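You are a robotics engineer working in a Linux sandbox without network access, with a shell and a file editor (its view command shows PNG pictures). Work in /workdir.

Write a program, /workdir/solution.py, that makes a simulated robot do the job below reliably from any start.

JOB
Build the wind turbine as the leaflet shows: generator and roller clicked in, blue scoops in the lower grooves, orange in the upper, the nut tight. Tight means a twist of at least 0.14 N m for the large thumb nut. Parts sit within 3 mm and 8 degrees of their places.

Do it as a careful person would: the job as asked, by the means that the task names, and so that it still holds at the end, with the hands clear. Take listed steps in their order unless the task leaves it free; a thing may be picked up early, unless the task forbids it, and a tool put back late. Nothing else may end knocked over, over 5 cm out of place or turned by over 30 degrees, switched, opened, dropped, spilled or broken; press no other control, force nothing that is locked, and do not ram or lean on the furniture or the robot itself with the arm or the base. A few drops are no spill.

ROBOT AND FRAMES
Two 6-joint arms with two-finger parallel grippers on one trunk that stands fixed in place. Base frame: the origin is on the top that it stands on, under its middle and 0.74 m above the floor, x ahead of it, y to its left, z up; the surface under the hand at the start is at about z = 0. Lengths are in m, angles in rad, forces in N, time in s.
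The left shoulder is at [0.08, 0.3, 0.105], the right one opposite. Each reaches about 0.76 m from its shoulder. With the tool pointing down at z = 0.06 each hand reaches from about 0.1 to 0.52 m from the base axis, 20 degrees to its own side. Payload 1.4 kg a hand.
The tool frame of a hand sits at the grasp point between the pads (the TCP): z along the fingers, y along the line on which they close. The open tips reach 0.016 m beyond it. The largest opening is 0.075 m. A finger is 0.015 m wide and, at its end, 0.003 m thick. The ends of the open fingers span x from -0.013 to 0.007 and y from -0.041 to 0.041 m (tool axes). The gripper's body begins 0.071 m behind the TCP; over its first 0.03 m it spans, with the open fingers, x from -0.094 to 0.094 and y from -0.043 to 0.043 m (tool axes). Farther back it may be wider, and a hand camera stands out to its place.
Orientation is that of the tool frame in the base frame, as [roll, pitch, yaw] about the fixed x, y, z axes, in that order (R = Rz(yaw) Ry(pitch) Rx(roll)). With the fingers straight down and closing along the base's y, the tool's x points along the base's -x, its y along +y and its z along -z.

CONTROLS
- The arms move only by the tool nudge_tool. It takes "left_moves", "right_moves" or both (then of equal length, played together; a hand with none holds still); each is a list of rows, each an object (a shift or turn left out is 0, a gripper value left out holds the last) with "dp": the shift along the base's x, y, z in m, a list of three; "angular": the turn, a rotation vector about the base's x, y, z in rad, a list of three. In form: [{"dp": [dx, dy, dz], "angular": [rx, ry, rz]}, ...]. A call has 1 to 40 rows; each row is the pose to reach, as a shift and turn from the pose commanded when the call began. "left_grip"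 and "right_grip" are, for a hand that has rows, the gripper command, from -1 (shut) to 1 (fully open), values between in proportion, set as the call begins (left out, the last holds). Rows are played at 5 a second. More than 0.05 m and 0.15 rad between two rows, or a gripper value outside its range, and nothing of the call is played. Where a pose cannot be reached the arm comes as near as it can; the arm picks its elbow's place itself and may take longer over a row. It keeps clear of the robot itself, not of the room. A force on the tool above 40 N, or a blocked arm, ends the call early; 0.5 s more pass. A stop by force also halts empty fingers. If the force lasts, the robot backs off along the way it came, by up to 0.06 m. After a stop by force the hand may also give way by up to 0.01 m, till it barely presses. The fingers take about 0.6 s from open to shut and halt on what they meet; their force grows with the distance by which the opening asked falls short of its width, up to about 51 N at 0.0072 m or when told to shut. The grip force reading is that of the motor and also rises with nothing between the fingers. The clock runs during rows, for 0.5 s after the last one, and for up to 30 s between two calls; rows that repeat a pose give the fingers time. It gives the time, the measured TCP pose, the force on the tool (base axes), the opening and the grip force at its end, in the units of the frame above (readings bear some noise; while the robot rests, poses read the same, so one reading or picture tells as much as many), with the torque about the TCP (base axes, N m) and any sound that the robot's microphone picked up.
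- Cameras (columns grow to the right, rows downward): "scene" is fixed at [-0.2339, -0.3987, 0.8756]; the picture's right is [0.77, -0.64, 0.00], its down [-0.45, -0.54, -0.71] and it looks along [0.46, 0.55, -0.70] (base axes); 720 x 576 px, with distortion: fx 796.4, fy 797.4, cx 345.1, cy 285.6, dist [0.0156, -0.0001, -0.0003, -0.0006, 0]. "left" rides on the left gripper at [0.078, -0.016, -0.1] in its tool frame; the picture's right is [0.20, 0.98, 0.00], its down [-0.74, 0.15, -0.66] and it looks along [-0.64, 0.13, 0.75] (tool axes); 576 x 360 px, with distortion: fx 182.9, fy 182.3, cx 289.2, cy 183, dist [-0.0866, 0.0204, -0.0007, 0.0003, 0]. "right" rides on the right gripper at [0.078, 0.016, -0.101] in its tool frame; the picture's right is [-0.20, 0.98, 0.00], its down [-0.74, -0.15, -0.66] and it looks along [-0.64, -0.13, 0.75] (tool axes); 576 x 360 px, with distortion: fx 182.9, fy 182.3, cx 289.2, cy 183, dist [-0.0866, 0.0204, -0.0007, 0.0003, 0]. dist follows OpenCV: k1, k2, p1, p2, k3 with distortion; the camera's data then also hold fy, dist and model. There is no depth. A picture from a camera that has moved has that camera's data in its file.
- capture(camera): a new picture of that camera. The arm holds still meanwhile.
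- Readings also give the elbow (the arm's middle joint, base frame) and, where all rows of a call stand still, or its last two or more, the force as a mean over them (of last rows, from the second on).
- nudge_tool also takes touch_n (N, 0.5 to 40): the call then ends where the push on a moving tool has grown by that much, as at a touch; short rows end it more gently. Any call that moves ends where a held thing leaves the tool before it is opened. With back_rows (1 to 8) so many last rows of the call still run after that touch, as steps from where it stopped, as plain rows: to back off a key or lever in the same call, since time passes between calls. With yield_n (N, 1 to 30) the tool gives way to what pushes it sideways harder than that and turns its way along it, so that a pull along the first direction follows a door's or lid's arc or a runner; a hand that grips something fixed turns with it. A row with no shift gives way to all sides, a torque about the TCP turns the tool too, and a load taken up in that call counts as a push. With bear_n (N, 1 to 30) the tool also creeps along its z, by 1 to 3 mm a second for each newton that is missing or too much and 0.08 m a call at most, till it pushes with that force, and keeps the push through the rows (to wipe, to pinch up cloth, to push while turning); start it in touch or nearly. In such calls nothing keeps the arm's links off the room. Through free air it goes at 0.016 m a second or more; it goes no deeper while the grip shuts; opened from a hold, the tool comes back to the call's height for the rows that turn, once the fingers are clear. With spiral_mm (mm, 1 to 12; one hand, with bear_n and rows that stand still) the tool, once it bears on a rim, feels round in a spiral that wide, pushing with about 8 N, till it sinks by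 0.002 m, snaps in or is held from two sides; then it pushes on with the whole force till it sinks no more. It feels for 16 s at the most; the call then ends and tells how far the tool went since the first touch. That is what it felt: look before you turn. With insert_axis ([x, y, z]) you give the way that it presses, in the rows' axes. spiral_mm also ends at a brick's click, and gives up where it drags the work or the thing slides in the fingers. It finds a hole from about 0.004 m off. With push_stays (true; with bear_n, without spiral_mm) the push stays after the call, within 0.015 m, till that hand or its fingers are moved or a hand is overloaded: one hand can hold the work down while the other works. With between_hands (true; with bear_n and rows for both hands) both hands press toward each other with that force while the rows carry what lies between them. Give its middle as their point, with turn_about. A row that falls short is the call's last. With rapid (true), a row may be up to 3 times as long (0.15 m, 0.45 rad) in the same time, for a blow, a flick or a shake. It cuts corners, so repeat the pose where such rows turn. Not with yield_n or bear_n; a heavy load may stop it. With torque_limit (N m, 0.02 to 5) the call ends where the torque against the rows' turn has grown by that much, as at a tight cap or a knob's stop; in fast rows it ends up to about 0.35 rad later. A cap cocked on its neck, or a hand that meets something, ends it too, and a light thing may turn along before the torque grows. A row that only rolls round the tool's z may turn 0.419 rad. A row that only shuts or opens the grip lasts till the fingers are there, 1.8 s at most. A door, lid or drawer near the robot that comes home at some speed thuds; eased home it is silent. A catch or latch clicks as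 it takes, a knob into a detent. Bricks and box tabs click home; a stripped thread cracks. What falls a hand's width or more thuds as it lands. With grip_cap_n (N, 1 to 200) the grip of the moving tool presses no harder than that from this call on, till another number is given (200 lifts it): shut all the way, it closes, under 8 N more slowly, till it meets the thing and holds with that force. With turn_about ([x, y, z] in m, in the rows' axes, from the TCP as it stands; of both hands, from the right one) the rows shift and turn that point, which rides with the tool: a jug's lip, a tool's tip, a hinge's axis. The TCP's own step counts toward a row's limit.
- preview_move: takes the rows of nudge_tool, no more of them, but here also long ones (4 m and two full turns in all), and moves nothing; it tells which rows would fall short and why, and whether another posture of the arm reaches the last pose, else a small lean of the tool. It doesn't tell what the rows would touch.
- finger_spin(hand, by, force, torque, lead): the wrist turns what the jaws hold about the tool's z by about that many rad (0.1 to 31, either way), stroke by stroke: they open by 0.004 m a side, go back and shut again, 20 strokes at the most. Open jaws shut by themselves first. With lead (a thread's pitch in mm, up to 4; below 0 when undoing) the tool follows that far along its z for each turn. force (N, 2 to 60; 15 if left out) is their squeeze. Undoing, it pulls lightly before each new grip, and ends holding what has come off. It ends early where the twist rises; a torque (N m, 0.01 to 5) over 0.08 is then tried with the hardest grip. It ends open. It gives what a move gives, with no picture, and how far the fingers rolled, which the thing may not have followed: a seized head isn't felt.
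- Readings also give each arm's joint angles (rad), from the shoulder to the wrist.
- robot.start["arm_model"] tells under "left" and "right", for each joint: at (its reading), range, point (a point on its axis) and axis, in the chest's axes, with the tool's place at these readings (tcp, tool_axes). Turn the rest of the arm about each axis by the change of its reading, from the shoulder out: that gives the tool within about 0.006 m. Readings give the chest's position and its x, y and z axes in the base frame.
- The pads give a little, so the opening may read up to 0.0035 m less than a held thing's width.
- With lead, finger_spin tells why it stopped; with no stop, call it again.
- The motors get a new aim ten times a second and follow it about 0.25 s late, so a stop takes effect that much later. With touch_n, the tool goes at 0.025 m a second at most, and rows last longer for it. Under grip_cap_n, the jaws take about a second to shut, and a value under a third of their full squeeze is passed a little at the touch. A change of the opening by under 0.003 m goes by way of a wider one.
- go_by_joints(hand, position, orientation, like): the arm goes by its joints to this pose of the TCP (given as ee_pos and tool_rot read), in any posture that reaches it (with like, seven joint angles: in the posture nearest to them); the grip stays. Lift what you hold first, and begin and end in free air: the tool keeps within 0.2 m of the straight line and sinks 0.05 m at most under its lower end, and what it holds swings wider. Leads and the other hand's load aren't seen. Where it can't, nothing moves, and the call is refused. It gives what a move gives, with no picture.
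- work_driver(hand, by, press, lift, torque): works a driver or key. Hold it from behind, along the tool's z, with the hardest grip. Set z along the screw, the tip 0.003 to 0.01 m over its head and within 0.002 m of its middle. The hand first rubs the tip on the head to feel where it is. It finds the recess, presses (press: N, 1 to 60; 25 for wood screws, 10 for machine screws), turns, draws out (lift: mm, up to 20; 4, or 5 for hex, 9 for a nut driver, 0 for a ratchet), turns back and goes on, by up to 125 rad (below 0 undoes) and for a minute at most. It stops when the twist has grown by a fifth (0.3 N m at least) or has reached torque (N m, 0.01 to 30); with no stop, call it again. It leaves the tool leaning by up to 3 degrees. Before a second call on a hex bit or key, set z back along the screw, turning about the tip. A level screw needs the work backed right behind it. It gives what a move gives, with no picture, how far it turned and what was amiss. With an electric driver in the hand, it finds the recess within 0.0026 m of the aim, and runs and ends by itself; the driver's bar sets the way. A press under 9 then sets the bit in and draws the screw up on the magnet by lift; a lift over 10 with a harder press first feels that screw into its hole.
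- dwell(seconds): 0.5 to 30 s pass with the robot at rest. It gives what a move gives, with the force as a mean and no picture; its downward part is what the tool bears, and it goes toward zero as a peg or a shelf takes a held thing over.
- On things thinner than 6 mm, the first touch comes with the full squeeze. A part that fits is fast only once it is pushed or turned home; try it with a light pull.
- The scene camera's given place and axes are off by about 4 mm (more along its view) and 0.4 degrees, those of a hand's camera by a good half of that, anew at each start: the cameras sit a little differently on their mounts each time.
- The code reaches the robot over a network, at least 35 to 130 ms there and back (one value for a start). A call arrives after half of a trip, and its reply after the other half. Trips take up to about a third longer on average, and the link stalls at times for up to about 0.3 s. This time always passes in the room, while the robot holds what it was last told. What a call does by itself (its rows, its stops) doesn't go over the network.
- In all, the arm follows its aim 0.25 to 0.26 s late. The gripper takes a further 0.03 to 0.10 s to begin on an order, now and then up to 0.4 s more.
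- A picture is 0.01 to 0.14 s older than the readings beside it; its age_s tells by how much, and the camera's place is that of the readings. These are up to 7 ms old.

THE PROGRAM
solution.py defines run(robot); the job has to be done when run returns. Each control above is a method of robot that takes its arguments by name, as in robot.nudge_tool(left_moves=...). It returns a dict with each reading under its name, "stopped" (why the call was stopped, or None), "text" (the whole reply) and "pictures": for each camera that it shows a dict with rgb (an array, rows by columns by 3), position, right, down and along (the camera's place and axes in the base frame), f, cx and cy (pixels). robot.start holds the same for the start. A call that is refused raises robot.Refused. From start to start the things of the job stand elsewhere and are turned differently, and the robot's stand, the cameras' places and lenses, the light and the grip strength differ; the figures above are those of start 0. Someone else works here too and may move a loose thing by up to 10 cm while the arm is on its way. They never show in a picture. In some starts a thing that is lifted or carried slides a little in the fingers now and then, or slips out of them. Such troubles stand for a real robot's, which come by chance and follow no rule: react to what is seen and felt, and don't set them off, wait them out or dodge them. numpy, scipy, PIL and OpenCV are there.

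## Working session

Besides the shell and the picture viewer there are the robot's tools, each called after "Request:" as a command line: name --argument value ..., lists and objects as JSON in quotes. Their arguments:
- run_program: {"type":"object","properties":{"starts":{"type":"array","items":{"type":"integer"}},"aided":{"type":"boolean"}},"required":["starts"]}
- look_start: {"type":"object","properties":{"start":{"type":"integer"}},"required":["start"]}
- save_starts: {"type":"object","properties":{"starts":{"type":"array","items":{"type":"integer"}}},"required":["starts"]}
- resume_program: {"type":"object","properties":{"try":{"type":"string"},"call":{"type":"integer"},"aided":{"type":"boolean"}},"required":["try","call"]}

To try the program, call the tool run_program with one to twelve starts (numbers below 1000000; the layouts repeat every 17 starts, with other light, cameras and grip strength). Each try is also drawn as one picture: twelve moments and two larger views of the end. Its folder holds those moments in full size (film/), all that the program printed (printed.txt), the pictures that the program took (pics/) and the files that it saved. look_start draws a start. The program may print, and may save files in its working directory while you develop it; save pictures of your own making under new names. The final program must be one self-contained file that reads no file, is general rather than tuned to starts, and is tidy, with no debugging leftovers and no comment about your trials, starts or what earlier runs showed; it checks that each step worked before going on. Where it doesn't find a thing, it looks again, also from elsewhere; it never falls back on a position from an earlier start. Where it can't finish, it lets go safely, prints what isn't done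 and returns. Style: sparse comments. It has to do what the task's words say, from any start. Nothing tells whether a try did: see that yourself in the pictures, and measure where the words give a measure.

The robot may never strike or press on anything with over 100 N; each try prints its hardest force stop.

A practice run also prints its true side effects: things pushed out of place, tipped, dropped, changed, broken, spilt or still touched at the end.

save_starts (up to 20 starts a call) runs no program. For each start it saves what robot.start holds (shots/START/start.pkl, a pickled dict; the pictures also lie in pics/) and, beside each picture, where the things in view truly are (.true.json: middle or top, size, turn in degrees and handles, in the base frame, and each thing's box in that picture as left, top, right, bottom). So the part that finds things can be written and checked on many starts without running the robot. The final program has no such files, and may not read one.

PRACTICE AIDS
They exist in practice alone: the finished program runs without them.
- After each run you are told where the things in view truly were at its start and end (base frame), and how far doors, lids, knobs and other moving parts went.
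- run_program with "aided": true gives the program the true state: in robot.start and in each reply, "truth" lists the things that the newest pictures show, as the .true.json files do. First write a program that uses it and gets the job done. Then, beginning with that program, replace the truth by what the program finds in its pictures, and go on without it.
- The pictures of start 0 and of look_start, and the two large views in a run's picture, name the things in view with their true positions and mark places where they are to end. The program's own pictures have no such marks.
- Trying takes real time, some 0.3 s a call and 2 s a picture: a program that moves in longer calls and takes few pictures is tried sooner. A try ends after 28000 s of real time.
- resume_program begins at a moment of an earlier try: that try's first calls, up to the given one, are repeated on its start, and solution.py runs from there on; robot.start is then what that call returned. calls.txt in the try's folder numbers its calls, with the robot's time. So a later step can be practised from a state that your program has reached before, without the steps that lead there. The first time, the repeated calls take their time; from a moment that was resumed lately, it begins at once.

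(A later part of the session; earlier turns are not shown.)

```bash
cd /workdir && cat dev/a_core.py dev/b_shapes.py
```

```text
"""Builds the wind turbine kit in the order of its leaflet."""
import collections
import contextlib
import functools
import itertools

import cv2
import numpy as np
from scipy.sparse.csgraph import dijkstra
from scipy.spatial import ConvexHull
from scipy.spatial.distance import cdist
from scipy.spatial.transform import Rotation

debug = note = lambda *a: None
MM = 0.001
DEG = np.pi / 180
UP = np.array([0.0, 0.0, 1.0])


# ---------------------------------------------------------------- geometry

def rot_x(a):
    c, s = np.cos(a), np.sin(a)
    return np.array([[1, 0, 0], [0, c, -s], [0, s, c]])


def rot_y(a):
    c, s = np.cos(a), np.sin(a)
    return np.array([[c, 0, s], [0, 1, 0], [-s, 0, c]])


def rot_z(a):
    c, s = np.cos(a), np.sin(a)
    return np.array([[c, -s, 0], [s, c, 0], [0, 0, 1]])


def rot_exp(v):
    return cv2.Rodrigues(np.array(v, float))[0]


def rot_log(R):
    return Rotation.from_matrix(R).as_rotvec()


def wrap(a, period=2 * np.pi):
    return (a + period / 2) % period - period / 2


def norm(v):
    return np.sqrt(np.sum(np.square(v), axis=-1))


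def unit(v):
    return v / np.maximum(norm(v), 1e-12)[..., None]


def heading(v):
    return np.arctan2(v[1], v[0])


def polar(a, r=1.0, z=0.0):
    return np.stack(np.broadcast_arrays(r * np.cos(a), r * np.sin(a), z), -1)


class Pose:
    def __init__(self, p=(0, 0, 0), R=None):
        self.p = np.array(p, float)
        self.R = np.eye(3) if R is None else R

    def __matmul__(self, other):
        return Pose(self.p + self.R @ other.p, self.R @ other.R)

    def __call__(self, points):
        return np.asarray(points, float) @ self.R.T + self.p

    def inv(self):
        return Pose(-self.p @ self.R, self.R.T)

    def local(self, points):
        return (points - self.p) @ self.R

    def shifted(self, d):
        return Pose(self.p + d, self.R)

    def raised(self, dz):
        return self.shifted(dz * UP)

    def plus(self, step):
        """Shift by step[:3] and turn about the own origin by step[3:], both in outer axes."""
        return Pose(self.p + step[:3], rot_exp(step[3:]) @ self.R)

    def minus(self, other):
        return np.r_[self.p - other.p, rot_log(self.R @ other.R.T)]

    @property
    def yaw(self):
        return heading(self.R[:, 0])

    @property
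    def lean(self):
        return np.arccos(np.clip(self.R[2, 2], -1, 1))


def upright(p, yaw=0.0):
    return Pose(p, rot_z(yaw))


# -------------------------------------------------------------- kinematics

FINGERS_DOWN = np.diag([-1.0, 1.0, -1.0])
LINKS = np.array([[0.02, 0, 0], [0, 0, 0.264], [0.245, 0, 0.06], [0, 0, -0.074], [0, 0, 0], [-0.044, 0, -0.1663]])
JOINT_AXES = (2, 1, 1, 1, 0, 2)
JOINT_LOW = np.array([-2.58, -1.536, -1.536, -3.107, -1.536, -2.059])
JOINT_HIGH = np.array([2.58, 2.059, 1.483, -0.035, 1.536, 2.059])
SIDE = {'left': 1, 'right': -1}


def hand_rotation(yaw, tilt):
    """Pads upright, the camera looking along yaw, the fingers leaning that way by tilt."""
    return rot_z(yaw) @ rot_y(-tilt) @ FINGERS_DOWN


def arm_root(hand):
    return np.array([0.06, 0.3 * SIDE[hand], 0.105])


def forward(hand, q):
    """Tool pose, joint points and joint axes."""
    p, R = arm_root(hand), np.eye(3)
    points, axes = np.empty((6, 3)), np.empty((6, 3))
    for j, axis in enumerate(JOINT_AXES):
        points[j], axes[j] = p, R[:, axis]
        R = R @ (rot_x, rot_y, rot_z)[axis](q[j])
        p = p + R @ LINKS[j]
    return Pose(p, R @ FINGERS_DOWN), points, axes


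def inverse(hand, pose):
    """Joint angles with the elbow up, or None beyond reach. Limits are not applied."""
    R = pose.R @ FINGERS_DOWN
    wrist = pose.p - R @ LINKS[5] - arm_root(hand)
    q1 = heading(wrist)
    M = rot_z(-q1) @ R
    pitch, q5, q6 = np.arctan2(M[0, 2], M[2, 2]), -np.arcsin(np.clip(M[1, 2], -1, 1)), np.arctan2(M[1, 0], M[1, 1])
    r = np.hypot(wrist[0], wrist[1]) - LINKS[0, 0] - LINKS[3, 2] * np.sin(pitch)
    z = wrist[2] - LINKS[3, 2] * np.cos(pitch)
    upper, fore = norm(LINKS[1]), norm(LINKS[2])
    cosine = (r * r + z * z - upper ** 2 - fore ** 2) / (2 * upper * fore)
    if abs(cosine) >= 1:
        return None
    bend = np.arccos(cosine)
    q2 = np.arctan2(r, z) - np.arctan2(fore * np.sin(bend), upper + fore * cosine)
    q3 = bend - np.arctan2(LINKS[2, 0], LINKS[2, 2])
    return np.array([q1, q2, q3, pitch - q2 - q3, q5, q6])


def joint_room(q):
    """Least distance to a joint's end or to the outstretched elbow."""
    if q is None:
        return -1.0
    return min(np.min(q - JOINT_LOW), np.min(JOINT_HIGH - q), q[2] + 1.05)


def jacobian(hand, q, point=None):
    pose, points, axes = forward(hand, q)
    return np.vstack([np.cross(axes, (pose.p if point is None else point) - points).T, axes.T])
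from a_core import *


# ------------------------------------------------------------------ shapes

COLOURS = {
    'table': (140, 140, 140), 'pine': (52, 92, 70), 'green': (45, 120, 50), 'blue': (40, 70, 145),
    'orange': (180, 92, 35), 'yellow': (210, 172, 42), 'red': (150, 35, 30), 'black': (38, 38, 38),
    'white': (190, 190, 190), 'groove': (135, 135, 135), 'slate': (105, 122, 145), 'steel': (130, 130, 130),
    'brass': (140, 120, 70), 'hole': (45, 45, 45), 'void': (4, 4, 4), 'finger': (55, 55, 55),
    'print': (140, 140, 140), 'unknown': (100, 100, 100),
}
PAINT = {name: i for i, name in enumerate(COLOURS)}
OPPONENT = np.array([[1 / 3, 1 / 3, 1 / 3], [0.7071, -0.7071, 0], [0.4082, 0.4082, -0.8165]], np.float32)
SHADES = np.array(list(COLOURS.values())) @ OPPONENT.T


def spread(length, step, least):
    n = int(np.clip(length / step, least, 70))
    return (np.arange(n) + 0.5) / n


def straight(a, b, out, step):
    s = spread(norm(b - a), step, 1)[:, None]
    return a + s * (b - a), np.tile(unit(b - a), (len(s), 1)), np.tile(out, (len(s), 1))


class Round:
    """Upright cylinder, tube or half tube (mm). Its edges: T top, B bottom, t and b inner, S sides, E ends."""

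    def __init__(self, paint, radius, z0, z1, edges='', bore=0.0, at=(0, 0), facing=None):
        self.paint, self.edges, self.facing = PAINT[paint], edges, facing
        self.radius, self.bore, self.z0, self.z1 = radius * MM, bore * MM, z0 * MM, z1 * MM
        self.at = np.array([at[0], at[1], 0]) * MM
        self.corners = self.at + np.array([[-self.radius, -self.radius, self.z0], [self.radius, self.radius, self.z1]])

    def covers(self, x, y):
        return True if self.facing is None else x * np.cos(self.facing) + y * np.sin(self.facing) >= 0

    def distance(self, points):
        x, y, z = ((points - self.at) @ rot_z(self.facing or 0)).T
        if self.facing is None:
            side = np.hypot(x, y) - self.radius
        else:
            middle = (self.radius + self.bore) / 2
            side = np.where(x > 0, np.abs(np.hypot(x, y) - middle), np.hypot(x, np.abs(y) - middle))
            side = side - (self.radius - middle)
        over = np.maximum(z - self.z1, self.z0 - z)
        return np.hypot(np.maximum(side, 0), np.maximum(over, 0)) + np.minimum(np.maximum(side, over), 0)

    def depth(self, eye, rays):
        ex, ey, ez = eye - self.at
        dx, dy, dz = rays.T
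        a, b = dx * dx + dy * dy + 1e-12, ex * dx + ey * dy
        t = ((self.z1 if ez > self.z0 else self.z0) - ez) / (dz + 1e-12)
        x, y = ex + t * dx, ey + t * dy
        rr = x * x + y * y
        best = np.where((rr <= self.radius ** 2) & (rr >= self.bore ** 2) & (t > 0) & self.covers(x, y), t, np.inf)
        for r in (self.radius, self.bore) if self.bore else (self.radius,):
            disc = b * b - a * (ex * ex + ey * ey - r * r)
            root = np.sqrt(np.abs(disc))
            for sign in (-1, 1) if self.bore else (-1,):
                t = (sign * root - b) / a
                z = ez + t * dz
                hit = (disc > 0) & (t > 0) & (t < best) & (z >= self.z0) & (z <= self.z1)
                best = np.where(hit & self.covers(ex + t * dx, ey + t * dy), t, best)
        return best

    def arc(self, step):
        span = 2 * np.pi if self.facing is None else np.pi
        return (self.facing or 0) + span * (spread(self.radius * span, step, 10) - 0.5)

    def curves(self, eye, step):
        """Edges as (points, tangents, directions out of the solid)."""
        a = self.arc(step)
        for key, r, z, out, up in (('T', self.radius, self.z1, 1, 1), ('B', self.radius, self.z0, 1, 0),
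                                   ('t', self.bore, self.z1, -1, 1), ('b', self.bore, self.z0, -1, 0)):
            if key in self.edges and r > step / 2:
                yield self.at + polar(a, r, z), polar(a + np.pi / 2), polar(a, out, up)
        posts = []
        away = np.hypot(*(eye - self.at)[:2])
        if 'S' in self.edges and away > self.radius:
            for a in heading(eye - self.at) + np.arccos(self.radius / away) * np.array([-1, 1]):
                if self.covers(np.cos(a), np.sin(a)):
                    posts.append((polar(a, self.radius), polar(a)))
        if 'E' in self.edges:
            for a in self.facing + np.array([-np.pi, np.pi]) / 2:
                posts += [(polar(a, r), polar(a, out) - polar(self.facing))
                          for r, out in ((self.radius, 1), (self.bore, -1))]
        for foot, out in posts:
            yield straight(self.at + foot + self.z0 * UP, self.at + foot + self.z1 * UP, out, step)


class Block:
    """Convex solid given by its corners (mm); its edges are pairs of their numbers."""

    def __init__(self, paint, corners, edges=()):
        self.paint, self.corners, self.edges = PAINT[paint], np.array(list(corners)) * MM, edges
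        self.planes = np.unique(ConvexHull(self.corners).equations.round(7), axis=0)

    def distance(self, points):
        return (points @ self.planes[:, :3].T + self.planes[:, 3]).max(1)

    def depth(self, eye, rays):
        rate = rays @ self.planes[:, :3].T + 1e-12
        t = -(self.planes[:, :3] @ eye + self.planes[:, 3]) / rate
        enter, leave = np.where(rate < 0, t, -np.inf).max(1), np.where(rate > 0, t, np.inf).min(1)
        return np.where((enter < leave) & (enter > 0), enter, np.inf)

    def curves(self, eye, step):
        for i, j in self.edges:
            a, b = self.corners[i], self.corners[j]
            faces = np.abs(self.planes @ np.r_[(a + b) / 2, 1]) < 1e-6
            yield straight(a, b, self.planes[faces, :3].sum(0), step)


class Clutter(Block):
    """A region that is taken up by other things, except round the places where parts have stood."""

    def __init__(self, *sides):
        super().__init__('unknown', itertools.product(*sides))
        self.clearings = [np.zeros(2)]

    def distance(self, points):
        return np.maximum(super().distance(points), 0.05 - cdist(points[:, :2], self.clearings).min(1))


class Balls:
    """Rough bulk of the robot's parts (m)."""
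    paint = PAINT['unknown']

    def __init__(self, centres, radii):
        self.centres, self.radii = centres, radii
        self.corners = np.vstack([centres - radii[:, None], centres + radii[:, None]])

    def distance(self, points):
        return (cdist(points, self.centres) - self.radii).min(1)

    def depth(self, eye, rays):
        along = rays @ (self.centres - eye).T
        inside = along ** 2 - norm(self.centres - eye) ** 2 + self.radii ** 2
        return np.where((inside > 0) & (along > 0), along, np.inf).min(1)


def box(paint, xs, ys, zs, edges=()):
    return Block(paint, itertools.product(xs, ys, zs), edges)


class Shape:
    def __init__(self, *solids):
        self.solids = solids
        corners = np.vstack([s.corners for s in solids])
        self.middle = (corners.min(0) + corners.max(0)) / 2
        self.size = norm(corners.max(0) - self.middle)
        self.radius, self.height = corners[:, 0].max(), corners[:, 2].max()


DIM = dict(
    bx0=-54.3, bx1=84.3, by=49.4, bz=15.2, boss_r=8, boss_z=37, shaft_r=3.95, shaft_z=195, sock_x=35, sock_r=17, sock_b=14.5,
    sock_z=21, led_x=69.5, led_y=-34, led_r=2.4, led_z=27,
    gen_r=13.6, gen_z=23.1, gen_foot=2, col_r=3.4, col_z=24.5, pin_r=1.2, pin_z=35,
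    rol_r=6.7, rol_z=11.8, rol_h=1.7,
    bea_r=11, bea_z=8, seal_o=9.1, seal_i=6.3, bea_h=4.3,
    whe_r=27.9, whe_z=8.7, whe_y=25.1, whe_yz=8.9, whe_hub=9, whe_top=12.9, whe_h=4,
    pla_r=52, pla_z=2.9, hub_r=9, hub_z=56, pla_h=4, gro_c=30, gro_z=8.8, gro_o=18.8, gro_i=15.2,
    sco_r=17.9, sco_i=16.1, sco_z=52,
    dis_r=52, dis_z=2.4, dis_hub=9, dis_top=14, dis_h=3.9,
    nut_r=14.5, nut_z=15, nut_h=4.2, bz0=1.2, sco_0=.9, rol_0=1, whe_0=.7, pla_0=1.3, dis_0=1.4, nut_0=3,
    fin_z=14.0, fin_zb=14.4, fin_f=7, fin_b=-4.8, fin_t=2.3, fin_B=-29.5, fin_T=7.45, fin_F=7.2, fin_y=-0.25, fin_Y=0.25)
BOX_EDGES = [(i, i + bit) for i in range(8) for bit in (1, 2, 4) if not i & bit]
THIRDS = np.arange(3) * 2 * np.pi / 3


def make_shapes(D):
    d = type('D', (), D)
    def scoop(paint):
        return Shape(Round(paint, d.sco_r, d.sco_0, d.sco_z, 'TBtbSE', d.sco_i, facing=0))
    def finger(side):
        tip = [(d.fin_b, d.fin_y, d.fin_zb), (d.fin_b, d.fin_t, d.fin_zb), (d.fin_f, d.fin_y, d.fin_z), (d.fin_f, d.fin_t, d.fin_z),
               (d.fin_B, d.fin_Y, -15), (d.fin_B, d.fin_T, -15), (d.fin_F, d.fin_Y, -15), (d.fin_F, d.fin_T, -15)]
        root = tip[4:] + [(x, y, z) for z in (-52, -72) for x in (-58, 7) for y in (2, 24)]
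        return Shape(Block('finger', np.array(tip) * (1, side, 1), ((0, 4), (3, 7), (0, 2), (2, 3))),
                     Block('unknown', np.array(root) * (1, side, 1)))
    return {
        'base': Shape(box('pine', (d.bx0, d.bx1), (-d.by, d.by), (d.bz0, d.bz), BOX_EDGES), Round('pine', d.boss_r, d.bz, d.boss_z),
                      Round('steel', d.shaft_r, d.boss_z, d.shaft_z, 'S'), Round('steel', 3, d.shaft_z, 198),
                      Round('pine', d.sock_r, d.bz, d.sock_z, '', d.sock_b, (d.sock_x, 0)),
                      Round('red', d.led_r, d.bz, d.led_z, 'S', at=(d.led_x, d.led_y)), box('unknown', (-73, 103), (-11, 11), (0, 3))),
        'generator': Shape(Round('slate', d.gen_r, d.gen_foot, d.gen_z, 'TBS'), Round('black', d.gen_r - .1, 0, d.gen_foot),
                           Round('brass', d.col_r, d.gen_z, d.col_z, 'TB'), Round('steel', d.pin_r, d.col_z, d.pin_z)),
        'roller': Shape(Round('red', d.rol_r, d.rol_0, d.rol_z, 'TBS'), Round('hole', d.rol_h, 2, d.rol_z + .05, 'T')),
        'bearing': Shape(Round('steel', d.bea_r, 0, d.bea_z), Round('black', d.seal_o, 1, d.bea_z + .05, 'Tt', d.seal_i),
                         Round('black', d.bea_h, 1, d.bea_z + .05)),
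        'wheel': Shape(Round('black', d.whe_r, d.whe_0, d.whe_z, 'TBS'), Round('yellow', d.whe_y, 1, d.whe_yz, 'T'),
                       Round('yellow', d.whe_hub, 1, d.whe_top), Round('hole', d.whe_h, 1, d.whe_top + .05, 'T')),
        'plate': Shape(Round('white', d.pla_r, d.pla_0, d.pla_z, 'TB'), Round('white', d.hub_r, 0, d.hub_z, 'TS'),
                       Round('hole', d.pla_h, 1, d.hub_z + .05, 'T'),
                       *(Round('white', 20.5, 3, d.gro_z, '', 13.5, polar(a, d.gro_c), a + np.pi / 2) for a in THIRDS),
                       *(Round('groove', d.gro_o, 3, d.gro_z + .05, 'Tt', d.gro_i, polar(a, d.gro_c), a + np.pi / 2) for a in THIRDS)),
        'blue': scoop('blue'), 'orange': scoop('orange'),
        'disc': Shape(Round('green', d.dis_r, d.dis_0, d.dis_z, 'TB'), Round('green', d.dis_hub, 0, d.dis_top, 'TS'),
                      Round('hole', d.dis_h, 1, d.dis_top + .05, 'T')),
        'nut': Shape(Round('black', d.nut_r, d.nut_0, d.nut_z, 'TBS'), Round('black', 8, 0, d.nut_0),
                     Round('void', d.nut_h, 1, d.nut_z + .05, 'T')),
        'finger+': finger(1), 'finger-': finger(-1),
    }


SHAPES = make_shapes(DIM)
SHAPES['palm'] = Shape(box('unknown', (-94, 8), (-45, 45), (-95, -64)), Round('unknown', 30, -220, -95, at=(-44, 0)))
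SHAPES['leaflets'] = Shape(*(Block('print', [(x, *yz) for x in ends for yz in ((205, 0), (205, 8), (370, 260), (420, 260), (420, 0))])
                             for ends in ((-245, 245), (440, 900))))
SHAPES['wall'] = Shape(box('unknown', (-600, -490), (-600, 600), (0, 900)))
SHAPES['other kit'] = Shape(Clutter((345, 900), (-125, 190), (0, 56)))
SHAPES['trunk'] = Shape(Round('unknown', 53, 0, 30), Round('unknown', 42, 30, 60),
                        Balls(np.linspace((0, 0, 0.08), (-0.16, 0, 0.54), 20), np.full(20, 0.03)),
                        Balls(np.array([(-0.16, 0, 0.6), (-0.115, 0, 0.68)]), np.array([0.04, 0.06])),
                        *(Round('unknown', 45, 0, 80, at=(60, y)) for y in (-300, 300)),
                        *(box('unknown', (20, 100), (y - 103, y + 103), (0, 22)) for y in (-300, 300)))
SHAPES['trunk margin'] = Shape(Round('unknown', 65, 0, 42))
ROUND = ('generator', 'roller', 'bearing', 'wheel', 'disc', 'nut')
GROOVE = upright((0.030, 0, 0.003), np.pi / 2)
GROOVE_DEPTH = 0.006
```

```bash
cd /workdir && cat dev/f_arm.py
```

```text
from e_find import *


# ------------------------------------------------------------- moving arms

class Setback(Exception):
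    """A step did not work out."""


class Slipped(Setback):
    """A part has left the fingers."""


WIDEST = 0.075


class Arm:
    def __init__(self, cell, hand):
        self.cell, self.hand, self.held, self.calibrated, self.surveys = cell, hand, None, False, 0
        self.parked, self.held_gap, self.goal, self.shunned = False, 0.0, None, []
        self.slack = np.array([2, 3.7, 4.5, 10, 11.5, 11.5]) * 1e-3
        self.aim = self.reading = self.pose_in(cell.robot.start)
        self.tool = Tool(hand, inverse(hand, self.reading))
        self.camera = Node(camera_mount(hand), self.tool)
        self.fingers = [Node(Pose(), self.tool, kind) for kind in ('finger+', 'finger-')]
        self.palm, self.links, self.fittings = Node(Pose(), self.tool, 'palm'), Node(Pose()), Node(Pose(), self.tool)
        cell.belief.assume(self.tool, np.diag(Tool.VARIANCE)).assume(self.camera, doubt(1.8, 2, 0.25, 0.25))
        self.read(cell.robot.start)

    def pose_in(self, reply):
        return Pose(reply[self.hand + '_ee_pos'], Rotation.from_euler('xyz', reply[self.hand + '_tool_rot']).as_matrix())

    def read(self, reply):
        self.reading, self.gap = self.pose_in(reply), reply[self.hand + '_finger_gap']
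        self.joints = list(reply[self.hand + '_joint angles'])
        self.force, self.torque = (np.array(reply[self.hand + key]) for key in ('_contact_force', '_wrist_torque'))
        self.cell.belief.fade(self.tool, self.tool.follow(inverse(self.hand, self.reading)), Tool.VARIANCE)
        for finger, side in zip(self.fingers, (1, -1)):
            finger.state = Pose((0, side * self.gap / 2, 0))
        self.links.state, self.links.shape = self.tool.seat, Shape(Balls(*link_balls(self.hand, self.tool.angles)))
        centres, radii = hand_balls(self.hand, round(self.gap / MM))
        behind = centres[:, 2] < -0.06
        self.fittings.shape = Shape(Balls(centres[behind], radii[behind] + 5 * MM))

    def play(self, aims, gap=None, **options):
        """Sends the aims as rows; gives the last reply."""
        self.parked = False
        if gap is not None:
            options[self.hand + '_grip'] = float(np.clip(2 * gap / WIDEST - 1, -1, 1))
        for first in range(0, len(aims), 40):
            steps = [aim.minus(self.aim) for aim in aims[first:first + 40]]
            options[self.hand + '_moves'] = [{'dp': s[:3].tolist(), 'angular': s[3:].tolist()} for s in steps]
            reply = self.cell.take(self.cell.robot.nudge_tool(**options))
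            if reply['stopped'] or 'out of reach' in reply['text']:
                self.aim = self.reading
                break
            self.aim = self.aim.plus(steps[-1])
        self.check_hold()
        return reply

    def inch(self, shift=(0, 0, 0)):
        """A tiny step to an absolute aim, which the arm keeps more closely than a row."""
        aim = self.aim.shifted(shift)
        reply = self.cell.take(self.cell.robot.go_by_joints(
            hand=self.hand, position=aim.p.tolist(), like=self.joints,
            orientation=Rotation.from_matrix(aim.R).as_euler('xyz').tolist()))
        self.aim = self.reading if reply['stopped'] else aim
        self.check_hold()

    def check_hold(self):
        if self.held and self.gap < max(self.held_gap - 5 * MM, 1.2 * MM):
            kind, self.held = self.held.kind, None
            raise Slipped(f'the {kind} slipped out of the fingers')

    def ramp(self, aim, speed, start=None):
        """Aims along a straight line."""
        start = start or self.aim
        step = aim.minus(start)
        rows = int(max(norm(step[:3]) / (0.2 * speed), norm(step[3:]) / 0.1)) + 1
        return [start.plus(step * (i + 1) / rows) for i in range(rows)]

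    def grip(self, gap, force=200):
        self.play([self.aim] * (3 if gap else 5), gap, grip_cap_n=force)

    def aim_for(self, pose):
        angles = self.tool.angles_for(pose)
        if self.tool.room(angles) < -0.02:
            raise Setback('a pose is out of reach')
        return self.tool.reading_at(angles)

    def lag(self):
        return inverse(self.hand, self.aim) - self.tool.q

    def slide(self, pose, speed=0.06):
        """A straight move. Each joint's aim leads by the slack that friction takes up."""
        goal, lag = inverse(self.hand, self.aim_for(pose)), np.clip(self.lag(), -1.6 * self.slack, 1.6 * self.slack)
        way = np.tanh((goal - self.tool.q) / 0.002)
        lead = lag + (self.slack * way - lag * np.abs(way)) * np.where(lag * np.sign(way) > self.slack / 2, 0.4, 1)
        start, aim = (forward(self.hand, angles + lead)[0] for angles in (self.tool.q, goal))
        return self.play(self.ramp(aim, speed, start) + [aim])

    def sink(self, point, goal, steer_above=0.0, press=5.0):
        """Lowers a point of the tool to a goal by millimetres, steering as it goes. At a touch it eases off and ends."""
        forces, leads = [], []
        for count in range(25):
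            miss = goal - self.tool.world(point)
            if miss[2] > -0.5 * MM:
                break
            self.inch(np.r_[np.clip(0.65 * miss[:2], -2 * MM, 2 * MM) * (-miss[2] > steer_above), -MM])
            forces.append(self.force[2])
            leads.append(self.aim.p - self.reading.p)
            strain = leads[-1] - np.median(leads[:4], axis=0)
            if count > 3 and (forces[-1] > max(forces[:4]) + press or norm(strain) > (1.5 + 0.4 * press) * MM):
                self.inch(-0.8 * strain)
                break
        debug('   sink', *forces)

    def rise(self):
        """Straight up over everything, leaning outward as the wrist demands."""
        pose, across = self.tool.world, self.tool.axes[1]
        lean = 0.5 + self.tool.angles[1:4].sum()
        self.slide(pose.plus(np.r_[max(0.265 - pose.p[2], 0) * UP, -max(lean, 0) * across]), 0.12)

    def clearance(self, postures, obstacles, gap=None, load=None):
        """Least distance of the arm and its load from the obstacles in each posture."""
        hand, radii = hand_balls(self.hand, round((self.gap if gap is None else gap) / MM))
        if load is not None:
            hand, radii = np.vstack([hand, load]), np.r_[radii, np.zeros(len(load))]
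        centres, own = [], []
        for angles in postures:
            links, link_radii = link_balls(self.hand, angles)
            balls = forward(self.hand, angles)[0](hand)
            own.append(np.min(Balls(links[:7], link_radii[:7] - 0.01).distance(balls) - radii))
            centres.append(np.vstack([links[3:], balls]))
        radii = np.tile(np.r_[link_radii[3:], radii], len(postures))
        centres = self.tool.seat(np.vstack(centres))
        distance = centres[:, 2] + np.where(radii < 5 * MM, 0.012, 0)
        for thing in obstacles:
            near = np.flatnonzero(norm(centres - thing.world(thing.shape.middle)) < thing.shape.size + radii + 0.05)
            for solid in thing.shape.solids if len(near) else ():
                distance[near] = np.minimum(distance[near], solid.distance(thing.world.local(centres[near])))
        return np.minimum((distance - radii).reshape(len(postures), -1).min(1), own)

    def can_take(self, pose, margin, gap=None):
        angles = self.tool.angles_for(pose)
        return self.tool.room(angles) > 0.02 and self.clearance([angles], self.cell.obstacles(self), gap)[0] > margin

    def dislike(self, pose):
        """An added cost for poses like those at which something has gone wrong."""
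        return sum(5 * np.exp(-norm(pose.minus(other) / np.repeat([0.08, 0.45], 3)) ** 2) for other in self.shunned)

    def load(self):
        return self.held.state(skin(self.held.kind)) if self.held else None

    def posture(self, bearing, reach, height, tilt, swivel=0.0):
        spot = arm_root(self.hand) * (1, 1, 0) + polar(bearing, reach, height)
        return inverse(self.hand, Pose(spot, hand_rotation(bearing, tilt) @ rot_z(-swivel)))

    def route(self, goal):
        """Postures that lead to the goal clear of everything known."""
        start, obstacles, load = self.tool.angles, self.cell.obstacles(self), self.load()
        ends = [self.tool.pose_at(angles) for angles in (start, goal)]
        at_ends = self.clearance([start, goal], obstacles, load=load)
        sides = []
        for angles, pose in zip((start, goal), ends):
            lifted = [self.tool.angles_for(pose.raised(dz)) for dz in (0.03, 0.07, 0.12)]
            lifted += [self.tool.angles_for(pose.shifted(polar(pose.yaw + a, 0.07, 0.03))) for a in np.arange(8) * np.pi / 4]
            lifted += [self.posture(angles[0], *stop, angles[5] * share) for stop in STOPS for share in (0, 1)]
            sides.append([q for q in lifted if self.tool.room(q) > 0.02])
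        stops = [start, goal] + sides[0] + sides[1]
        lengths = cdist(stops * JOINT_WEIGHTS, stops * JOINT_WEIGHTS) + 0.03
        for margin, flare in ((0.025, 0.3), (0.012, 0.15)) if self.calibrated else ((0.05, 0.2), (0.03, 0.1)):
            costs, clear = lengths.copy(), set()
            while True:
                before = dijkstra(costs, indices=1, return_predecessors=True)[1]
                if before[0] < 0:
                    break
                path = [0]
                while path[-1] != 1:
                    path.append(before[path[-1]])
                for i, j in set(zip(path, path[1:])) - clear:
                    between = np.linspace(stops[i], stops[j], int(lengths[i, j] / 0.008))
                    spots = np.array([self.tool.pose_at(angles).p for angles in between])
                    eased = [min(room, 0.7 * room) - MM + flare * np.maximum(norm(spots - end.p) - 0.025, 0)
                             for room, end in zip(at_ends, ends)]
                    if np.any(self.clearance(between, obstacles, load=load) < np.minimum(margin, np.minimum(*eased))):
                        costs[i, j] = costs[j, i] = np.inf
                        break
                    clear.add((i, j))
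                else:
                    return [stops[i] for i in path]
        raise Setback('there is no free way for the arm')

    def leg(self, start, end):
        """Aims from one posture to another, the closer together the nearer the arm is to something."""
        shares = np.linspace(0, 1, int(norm((end - start) * JOINT_WEIGHTS) / 0.006) + 2)
        postures = start + shares[:, None] * (end - start)
        poses = [forward(self.hand, angles)[0] for angles in postures]
        steps = np.array([later.minus(earlier) for earlier, later in zip(poses, poses[1:])])
        way = np.r_[0, np.cumsum(np.maximum(norm(steps[:, :3]), 0.3 * norm(steps[:, 3:])))]
        stride = np.clip(0.7 * self.clearance(postures, self.cell.obstacles(self), load=self.load()), 6 * MM, 0.04)
        stride[[0, -1]] = np.minimum(stride[[0, -1]], 0.02)
        stride = (stride + 0.35 * np.abs(way[:, None] - way)).min(1)
        rows = np.r_[0, np.cumsum(np.diff(way) / stride[1:])]
        shares = np.interp(np.linspace(0, rows[-1], int(rows[-1]) + 2)[1:], rows, shares)
        return [self.tool.reading_at(start + share * (end - start)) for share in shares]

    def go_to(self, posture):
        """Goes to a posture by a free way."""
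        if self.tool.room(posture) < 0:
            raise Setback('a pose is out of reach')
        path = self.route(posture)
        aims = self.ramp(self.tool.reading_at(path[0]), 0.1)
        for start, end in zip(path, path[1:]):
            aims += self.leg(start, end)
        reply = self.play(aims + aims[-1:] * 2)
        if reply['stopped'] or norm(self.tool.world.p - self.tool.pose_at(posture).p) > 0.025:
            raise Setback(f'the {self.hand} arm stopped short')
        self.slack += 0.1 * (np.abs(self.lag()) - self.slack) * (np.abs(path[-1] - path[-2]) > 0.05)

    def travel(self, pose):
        self.goal = pose
        try:
            self.go_to(self.tool.angles_for(pose))
        except Setback as trouble:
            if not isinstance(trouble, Slipped):
                self.shun()
            raise

    def shun(self):
        self.shunned.append(self.goal)


JOINT_WEIGHTS = np.array([0.35, 0.35, 0.3, 0.22, 0.2, 0.2])
STOPS = ((0.2, 0.14, 0.1), (0.24, 0.27, 0.5), (0.36, 0.28, 0.55), (0.33, 0.15, 0.25))


@functools.lru_cache(maxsize=None)
def skin(kind):
    """Points on a part's sides and bottom."""
    body = SHAPES[kind].solids[0]
    rings = [(solid, solid.radius, z) for solid in SHAPES[kind].solids[:2]
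             for z in np.linspace(solid.z0, solid.z1, int((solid.z1 - solid.z0) / 0.01) + 2)]
    rings += [(body, radius, body.z0) for radius in np.arange(0.02, body.radius - 5 * MM, 0.01)]
    return np.vstack([polar(solid.arc(0.01), radius, z) for solid, radius, z in rings])
```

```bash
cd /workdir && cat dev/g_cell.py dev/h_plan.py
```

```text
from f_arm import *


# ------------------------------------------------------------ the workplace

KIT = {'disc': 1, 'blue': 3, 'orange': 3, 'plate': 2, 'wheel': 1, 'generator': 1, 'nut': 1, 'roller': 1, 'bearing': 1}
GOOD_MATCH = 0.5


class Cell:
    """What is known of the arms, the cameras and the things on the table."""

    def __init__(self, robot):
        self.robot, self.belief = robot, Belief()
        self.scene_camera = Node(camera_pose(robot.start['pictures']['scene']))
        self.belief.assume(self.scene_camera, doubt(3.5, 4.5, 0.3, 0.3))
        self.arms = [Arm(self, hand) for hand in SIDE]
        self.fixtures, self.bounds = [Node(Pose(), None, 'trunk')], [Node(Pose(), None, 'trunk margin')]
        self.base, self.loose, self.fitted, self.clicks = None, [], [], 0

    def take(self, reply):
        for arm in self.arms:
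            arm.read(reply)
        return self.listen(reply)

    def listen(self, reply):
        for line in reply['text'].splitlines():
            if line.startswith('heard'):
                self.clicks += line.count('snap') - line.count('pop')
        return reply

    def things(self):
        return [self.base] * bool(self.base) + self.fitted + self.loose + [arm.held for arm in self.arms if arm.held]

    def obstacles(self, arm=None):
        """All that stands on the table and, if an arm is given, the other arm."""
        others = [node for other in self.arms if arm not in (None, other) for node in (other.links, other.fittings, *other.fingers)]
        return self.fixtures + self.bounds + [self.base] * bool(self.base) + self.fitted + self.loose + others

    def scene(self, view):
        """All that may show in a view."""
        bodies = [node for arm in self.arms for node in (arm.links, arm.palm, *arm.fingers)]
        return self.fixtures + self.things() + bodies + [a.fittings for a in self.arms if a.camera is not view.node]

    def view(self, arm=None):
        name = arm.hand if arm else 'scene'
        return View(self.listen(self.robot.capture(camera=name))['pictures'][name], arm.camera if arm else self.scene_camera)

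    def sightings(self, views, things):
        return [(view, things, self.scene(view)) for view in views]

    def update(self, views, reaches=(5, 3, 2)):
        """Brings the belief in line with the views; gives the outlines, and the things that are not where expected."""
        things, before = self.things(), self.belief.snapshot()
        outlines = self.belief.fit(self.sightings(views, things), reaches)
        odd = [thing for thing in things if not agrees(outlines, thing, 0.45)]
        if odd:
            self.belief.restore(before)
            outlines = self.belief.fit(self.sightings(views, [thing for thing in things if thing not in odd]), reaches)
        for part in self.loose:
            self.belief.loosen(part, doubt(0.2, 0, 0, 2))
        return outlines, odd

    def look(self, *views, reaches=(5, 3, 2)):
        """Updates the belief, gives up loose parts that have gone, and seeks the missing ones."""
        odd = self.update(views, reaches)[1]
        for part in set(odd) & set(self.loose):
            again = Belief().assume(part, doubt(4, yaw=15)).fit(self.sightings(views, [part]), (6, 3, 2))
            self.belief.assume(part, doubt(2, yaw=8))
            if not agrees(again, part, 0.65):
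                self.loose.remove(part)
        for view in views:
            self.seek(view)
        return odd

    def missing(self, kind):
        return KIT[kind] - sum(thing.kind == kind for thing in self.things())

    def seek(self, view):
        low, high = (-0.03, self.base.world.p[1] - 0.45), (0.75, self.base.world.p[1] + 0.48)
        if view.node is not self.scene_camera:
            below = view.node.parent.world.p[:2]
            low, high = np.maximum(low, below - 0.3), np.minimum(high, below + 0.3)
        for kind in KIT:
            while self.missing(kind) and np.all(np.subtract(high, low) > 0.05):
                score, part = find(view, kind, self.scene(view), low, high)
                if score < GOOD_MATCH or score < 0.8 and overlaps(part, self.bounds):
                    break
                self.add_loose(part, view)

    def add_loose(self, part, view):
        self.belief.forget_all_but(self.things(), KIT)
        self.loose.append(part)
        SHAPES['other kit'].solids[0].clearings.append(self.base.world.local(part.world.p)[:2])
        self.belief.assume(part, doubt(10, yaw=20)).fit([(view, [part], self.scene(view))], (2,))

    def find_base(self, view):
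        score, base = find(view, 'base', self.scene(view), (0.1, -0.6), (0.65, 0.75))
        if score > 0.35:
            self.base = base
            self.fixtures.append(Node(Pose(), base, 'leaflets'))
            self.bounds += [Node(Pose(), base, kind) for kind in ('wall', 'other kit')]
            self.belief.assume(base, doubt(10, yaw=5)).fit([(view, [base], self.scene(view))], (4, 2))
            self.seek(view)

    def calibrate(self, arm, view):
        """The first match of a hand's view, which may be off by several degrees."""
        self.belief.fit([(view, arm.fingers, [arm.palm, *arm.fingers])], (6, 3, 2))
        before, results = self.belief.snapshot(), []
        for wrist in [(0, 0, 0), *itertools.product((-0.04, 0.04), repeat=3)]:
            guess = np.zeros(len(self.belief.cov))
            guess[self.belief.slots[arm.tool]][3:6] = wrist
            outlines = self.belief.fit([(view, self.things(), self.scene(view))], (20, 10, 5, 3), guess)
            found, count = matched(outlines)
            agreeing = sum(o.count >= 15 and o.found > 0.7 * o.count for o in outlines)
            results.append((found / max(count, 1) * (agreeing >= 2), self.belief.snapshot()))
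            self.belief.restore(before)
            if results[-1][0] > 0.75:
                break
        share, best = max(results, key=lambda result: result[0])
        if share > 0.6:
            self.belief.restore(best)
            arm.calibrated = True

    def lookouts(self, arm):
        """Postures from which the hand's camera sees the table, those that face the base first."""
        facing = heading(self.base.world.p - arm_root(arm.hand))
        for reach, height, tilt in ((0.2, 0.15, 0.1), (0.34, 0.15, 0.15), (0.27, 0.25, 0.45)):
            for turn in (0, -0.6, 0.6, -1.1, 1.1):
                posture = arm.posture(facing + turn * SIDE[arm.hand], reach, height, tilt, 0.4 * turn)
                if arm.tool.room(posture) > 0.02 and arm.clearance([posture], self.obstacles(arm))[0] > (0.02 if arm.calibrated else 0.04):
                    yield posture

    def survey(self, arm, done):
        for posture in self.lookouts(arm):
            if done():
                return
            try:
                arm.go_to(posture)
            except Setback:
                continue
            self.look(self.view())
            view = self.view(arm)
            if not arm.calibrated:
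                self.calibrate(arm, view)
            if arm.calibrated:
                self.look(view, reaches=(10, 5, 3, 2))
                arm.surveys += 1

    def park(self, arm):
        if not arm.parked:
            postures = [arm.posture(bearing * SIDE[arm.hand], 0.25, 0.2, 0.3) for bearing in (1.2, 0.9, 0.6, 0.3, 0)]
            arm.go_to(postures[np.minimum(arm.clearance(postures, self.obstacles(arm)), 0.05).argmax()])
            arm.parked = True

    def make_way_for(self, arm):
        self.park(self.arms[arm is self.arms[0]])

    def search(self, kind):
        """Looks round with one hand after the other till a loose part of this kind is known."""
        def known():
            return any(part.kind == kind for part in self.loose)

        if not known():
            self.look(self.view(self.arms[0]), self.view())
        for arm in self.arms:
            if not known():
                self.make_way_for(arm)
                self.survey(arm, known)
        if not known():
            raise Setback(f'no {kind} is in sight')

    def complete(self):
        return not any(self.missing(kind) for kind in KIT)

    def explore(self):
        for arm in self.arms:
            arm.rise()
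            arm.inch()
        self.find_base(self.view())
        for arm, turn in itertools.product(self.arms, (-0.5, 0.4)):
            if not self.base:
                arm.go_to(arm.posture(turn * SIDE[arm.hand], 0.26, 0.3, 0.6))
                self.find_base(self.view())
        if not self.base:
            raise Setback('the base is not in sight')
        self.arms.sort(key=lambda arm: norm(self.base.world.p - arm_root(arm.hand)))
        builder, helper = self.arms
        self.park(helper)
        self.look(self.view())
        self.survey(builder, lambda: builder.surveys >= 3 and self.complete())
from g_cell import *


# --------------------------------------------------------- choosing grasps

# Width between the pads, height of the finger tips on the part (mm), leans of the hand, the best first (degrees), squeeze (N).
Hold = collections.namedtuple('Hold', 'width tip tilts squeeze')
HOLDS = {
    'generator': Hold(28, 12, (0, 10, 20, 35, 50), 40),
    'roller': Hold(14, 2, (10, 0, 20, 35, 50), 40),
    'bearing': Hold(22, 1, (45, 40, 35, 25, 10, 0), 25),
    'wheel': Hold(56, 1.5, (45, 40, 35, 25, 10, 0), 25),
    'plate': Hold(18, 43, (37, 42, 20, 0, 55), 40),
    'blue': Hold(2, 42, (30, 7, 40, 20, 0, 52), 30),
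    'orange': Hold(2, 42, (30, 40, 20, 10, 52, 0), 30),
    'disc': Hold(18, 4, (22, 30, 38, 10, 0), 40),
    'nut': Hold(30, 2.5, (25, 32, 40, 10, 0), 25),
}
PINCH = np.array([0, 0, 0.012])
Plan = collections.namedtuple('Plan', 'cost arm part grasp spot')


def grasp_pose(point, yaw, tilt):
    """The tool's pose that has the lowest point of the finger tips at this point of a part."""
    R = hand_rotation(yaw, tilt)
    forward_by = min(7, 1 + tilt / DEG / 7)
    return Pose(point - R @ (forward_by, 0, 16) * MM + (7 - forward_by) * MM * np.sin(tilt) * UP, R)


def grasps(kind):
    """Ways to hold a part as (cost, the tool's pose in the part's frame)."""
    hold = HOLDS[kind]
    for rank, tilt in enumerate(np.array(hold.tilts) * DEG):
        if kind in SCOOPS:
            for arc, side in itertools.product(np.linspace(-45, 45, 7) * DEG, (-1, 1)):
                yaw = arc + side * np.pi / 2
                pinch = polar(arc, 15.4, hold.tip) + polar(yaw, 5.5 * tilt - 3.6)
                yield 0.3 * rank + arc ** 2, grasp_pose(pinch * MM, yaw, tilt)
        else:
            for yaw in np.arange(0, 120, 15) * DEG if kind == 'plate' else (0,):
                yield 0.5 * rank, grasp_pose(hold.tip * MM * UP, yaw, tilt)


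def seated(kind, grasp):
    """The grasp once the pads have shut: they tip a scoop's curved wall a little outward."""
    pinch = grasp(PINCH)
    tip = np.cross(unit(pinch * (1, 1, 0)), UP) * (2 * DEG if kind in SCOOPS else 0)
    return Pose(pinch, rot_exp(tip)) @ Pose(-pinch) @ grasp


def turns(kind):
    """Turns about its axis that leave a part as it was."""
    yaws = (0,) if kind in SCOOPS else THIRDS if kind == 'plate' else np.arange(0, 360, 12) * DEG
    return [upright((0, 0, 0), yaw) for yaw in yaws]


def open_gap(kind):
    return min((HOLDS[kind].width + 16) * MM, WIDEST)


def release_gap(kind):
    return (HOLDS[kind].width + 8) * MM


def hover_height(kind):
    return SHAPES[kind].height + (12 - HOLDS[kind].tip) * MM


def effort(arm, poses, rises, obstacles, gap, slack=1.0):
    """How awkward each tool pose is, taken at each of these heights above it; infinite where it can't be taken."""
    postures = [[arm.tool.angles_for(pose.raised(dz)) for dz in rises] for pose in poses]
    room = np.array([min(map(arm.tool.room, column)) for column in postures])
    costs, within = np.full(len(poses), np.inf), np.flatnonzero(room > 0.04 * slack)
    if len(within):
        free = arm.clearance([q for i in within for q in postures[i]], obstacles, gap).reshape(len(within), -1).min(1)
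        wrist = np.array([postures[i][0][4:] for i in within])
        costs[within] = 0.1 / room[within] + 8 * MM / np.clip(free, MM, 0.03) + 0.15 * norm(wrist) ** 2
        costs[within] += np.where(free > 2.5 * MM * slack, [arm.dislike(poses[i]) for i in within], np.inf)
    return costs


def easiest(arm, places, holds, rises, obstacles, gap):
    """For each grasp, the least effort among these poses of the part, and the number of that pose."""
    costs = effort(arm, [place @ grasp for grasp in holds for place in places], rises, obstacles, gap).reshape(len(holds), -1)
    return costs.min(1), costs.argmin(1)


def free_spots(cell, kind, without, count=10):
    """Places on the table that have room for a part and lie well within the reach of the building arm."""
    root = arm_root(cell.arms[0].hand) * (1, 1, 0)
    spots = np.array([root + polar(a, r, 0.01) for a in np.arange(-80, 81, 5) * DEG for r in np.arange(0.22, 0.47, 0.03)])
    room = np.min([solid.distance(thing.world.local(spots)) for thing in cell.fixtures + cell.bounds + cell.things()
                   if thing is not without for solid in thing.shape.solids], axis=0) - SHAPES[kind].radius
    merit = np.where(room > 0.015, np.minimum(room, 0.06) - 0.1 * norm(spots - cell.base.world.p), -np.inf)
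    chosen = []
    while len(chosen) < count and np.isfinite(merit.max()):
        chosen.append(spots[merit.argmax()] * (1, 1, 0))
        merit[norm(spots - chosen[-1]) < 0.08] = -np.inf
    return chosen


def standing(kind, spots):
    """Different poses of a part on these spots."""
    span = 360 if kind in SCOOPS else 120 if kind == 'plate' else 1
    return [upright(spot, yaw) for spot in spots for yaw in np.arange(0, span, 30) * DEG]


def table_efforts(arm, part, poses, holds):
    """The least effort for each pose of a part on the table and each grasp, and the turn that goes with it."""
    kind, obstacles = part.kind, [thing for thing in arm.cell.obstacles() if thing is not part]
    results = [easiest(arm, [pose @ turn for turn in turns(kind)], holds, np.linspace(0, hover_height(kind), 3), obstacles, open_gap(kind))
               for pose in poses]
    return np.array([costs for costs, _ in results]), np.array([turn for _, turn in results])


def plan_fetch(cell, kind, holds, own_costs, fitting_costs):
    """The easiest way to get a part into the building hand: at once, or by way of a spot on the table."""
    builder, plans = cell.arms[0], []
    parts = [part for part in cell.loose if part.kind == kind]
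    for part in parts:
        (costs,), (turn,) = table_efforts(builder, part, [part.world], holds)
        best = np.argmin(costs + own_costs + fitting_costs)
        plans.append(Plan((costs + own_costs + fitting_costs)[best], builder, part, turns(kind)[turn[best]] @ holds[best], None))
    finals = np.argsort(own_costs + fitting_costs)[:2]
    for arm, detour in zip(cell.arms, (3, 6)):
        for part in parts:
            if min(plan.cost for plan in plans) < (own_costs + fitting_costs).min() + detour + 1.5:
                break
            (costs,), (turn,) = table_efforts(arm, part, [part.world], holds)
            firsts = [i for i in np.argsort(costs + 0.3 * own_costs)[:3] if np.isfinite(costs[i])]
            poses = standing(kind, free_spots(cell, kind, part))
            if firsts and poses:
                onward = table_efforts(builder, part, poses, [holds[i] for i in finals])[0] + (own_costs + fitting_costs)[finals]
                totals = table_efforts(arm, part, poses, [holds[i] for i in firsts])[0] + costs[firsts] + onward.min(1)[:, None]
                totals += 2 * norm([pose.p - part.world.p for pose in poses])[:, None]
                spot, first = np.unravel_index(totals.argmin(), totals.shape)
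                best = firsts[first]
                plans.append(Plan(totals.min() + detour, arm, part, turns(kind)[turn[best]] @ holds[best], poses[spot]))
    plan = min(plans, key=lambda plan: plan.cost)
    if np.isinf(plan.cost):
        raise Setback(f'there is no way to grasp the {kind}')
    return plan
```

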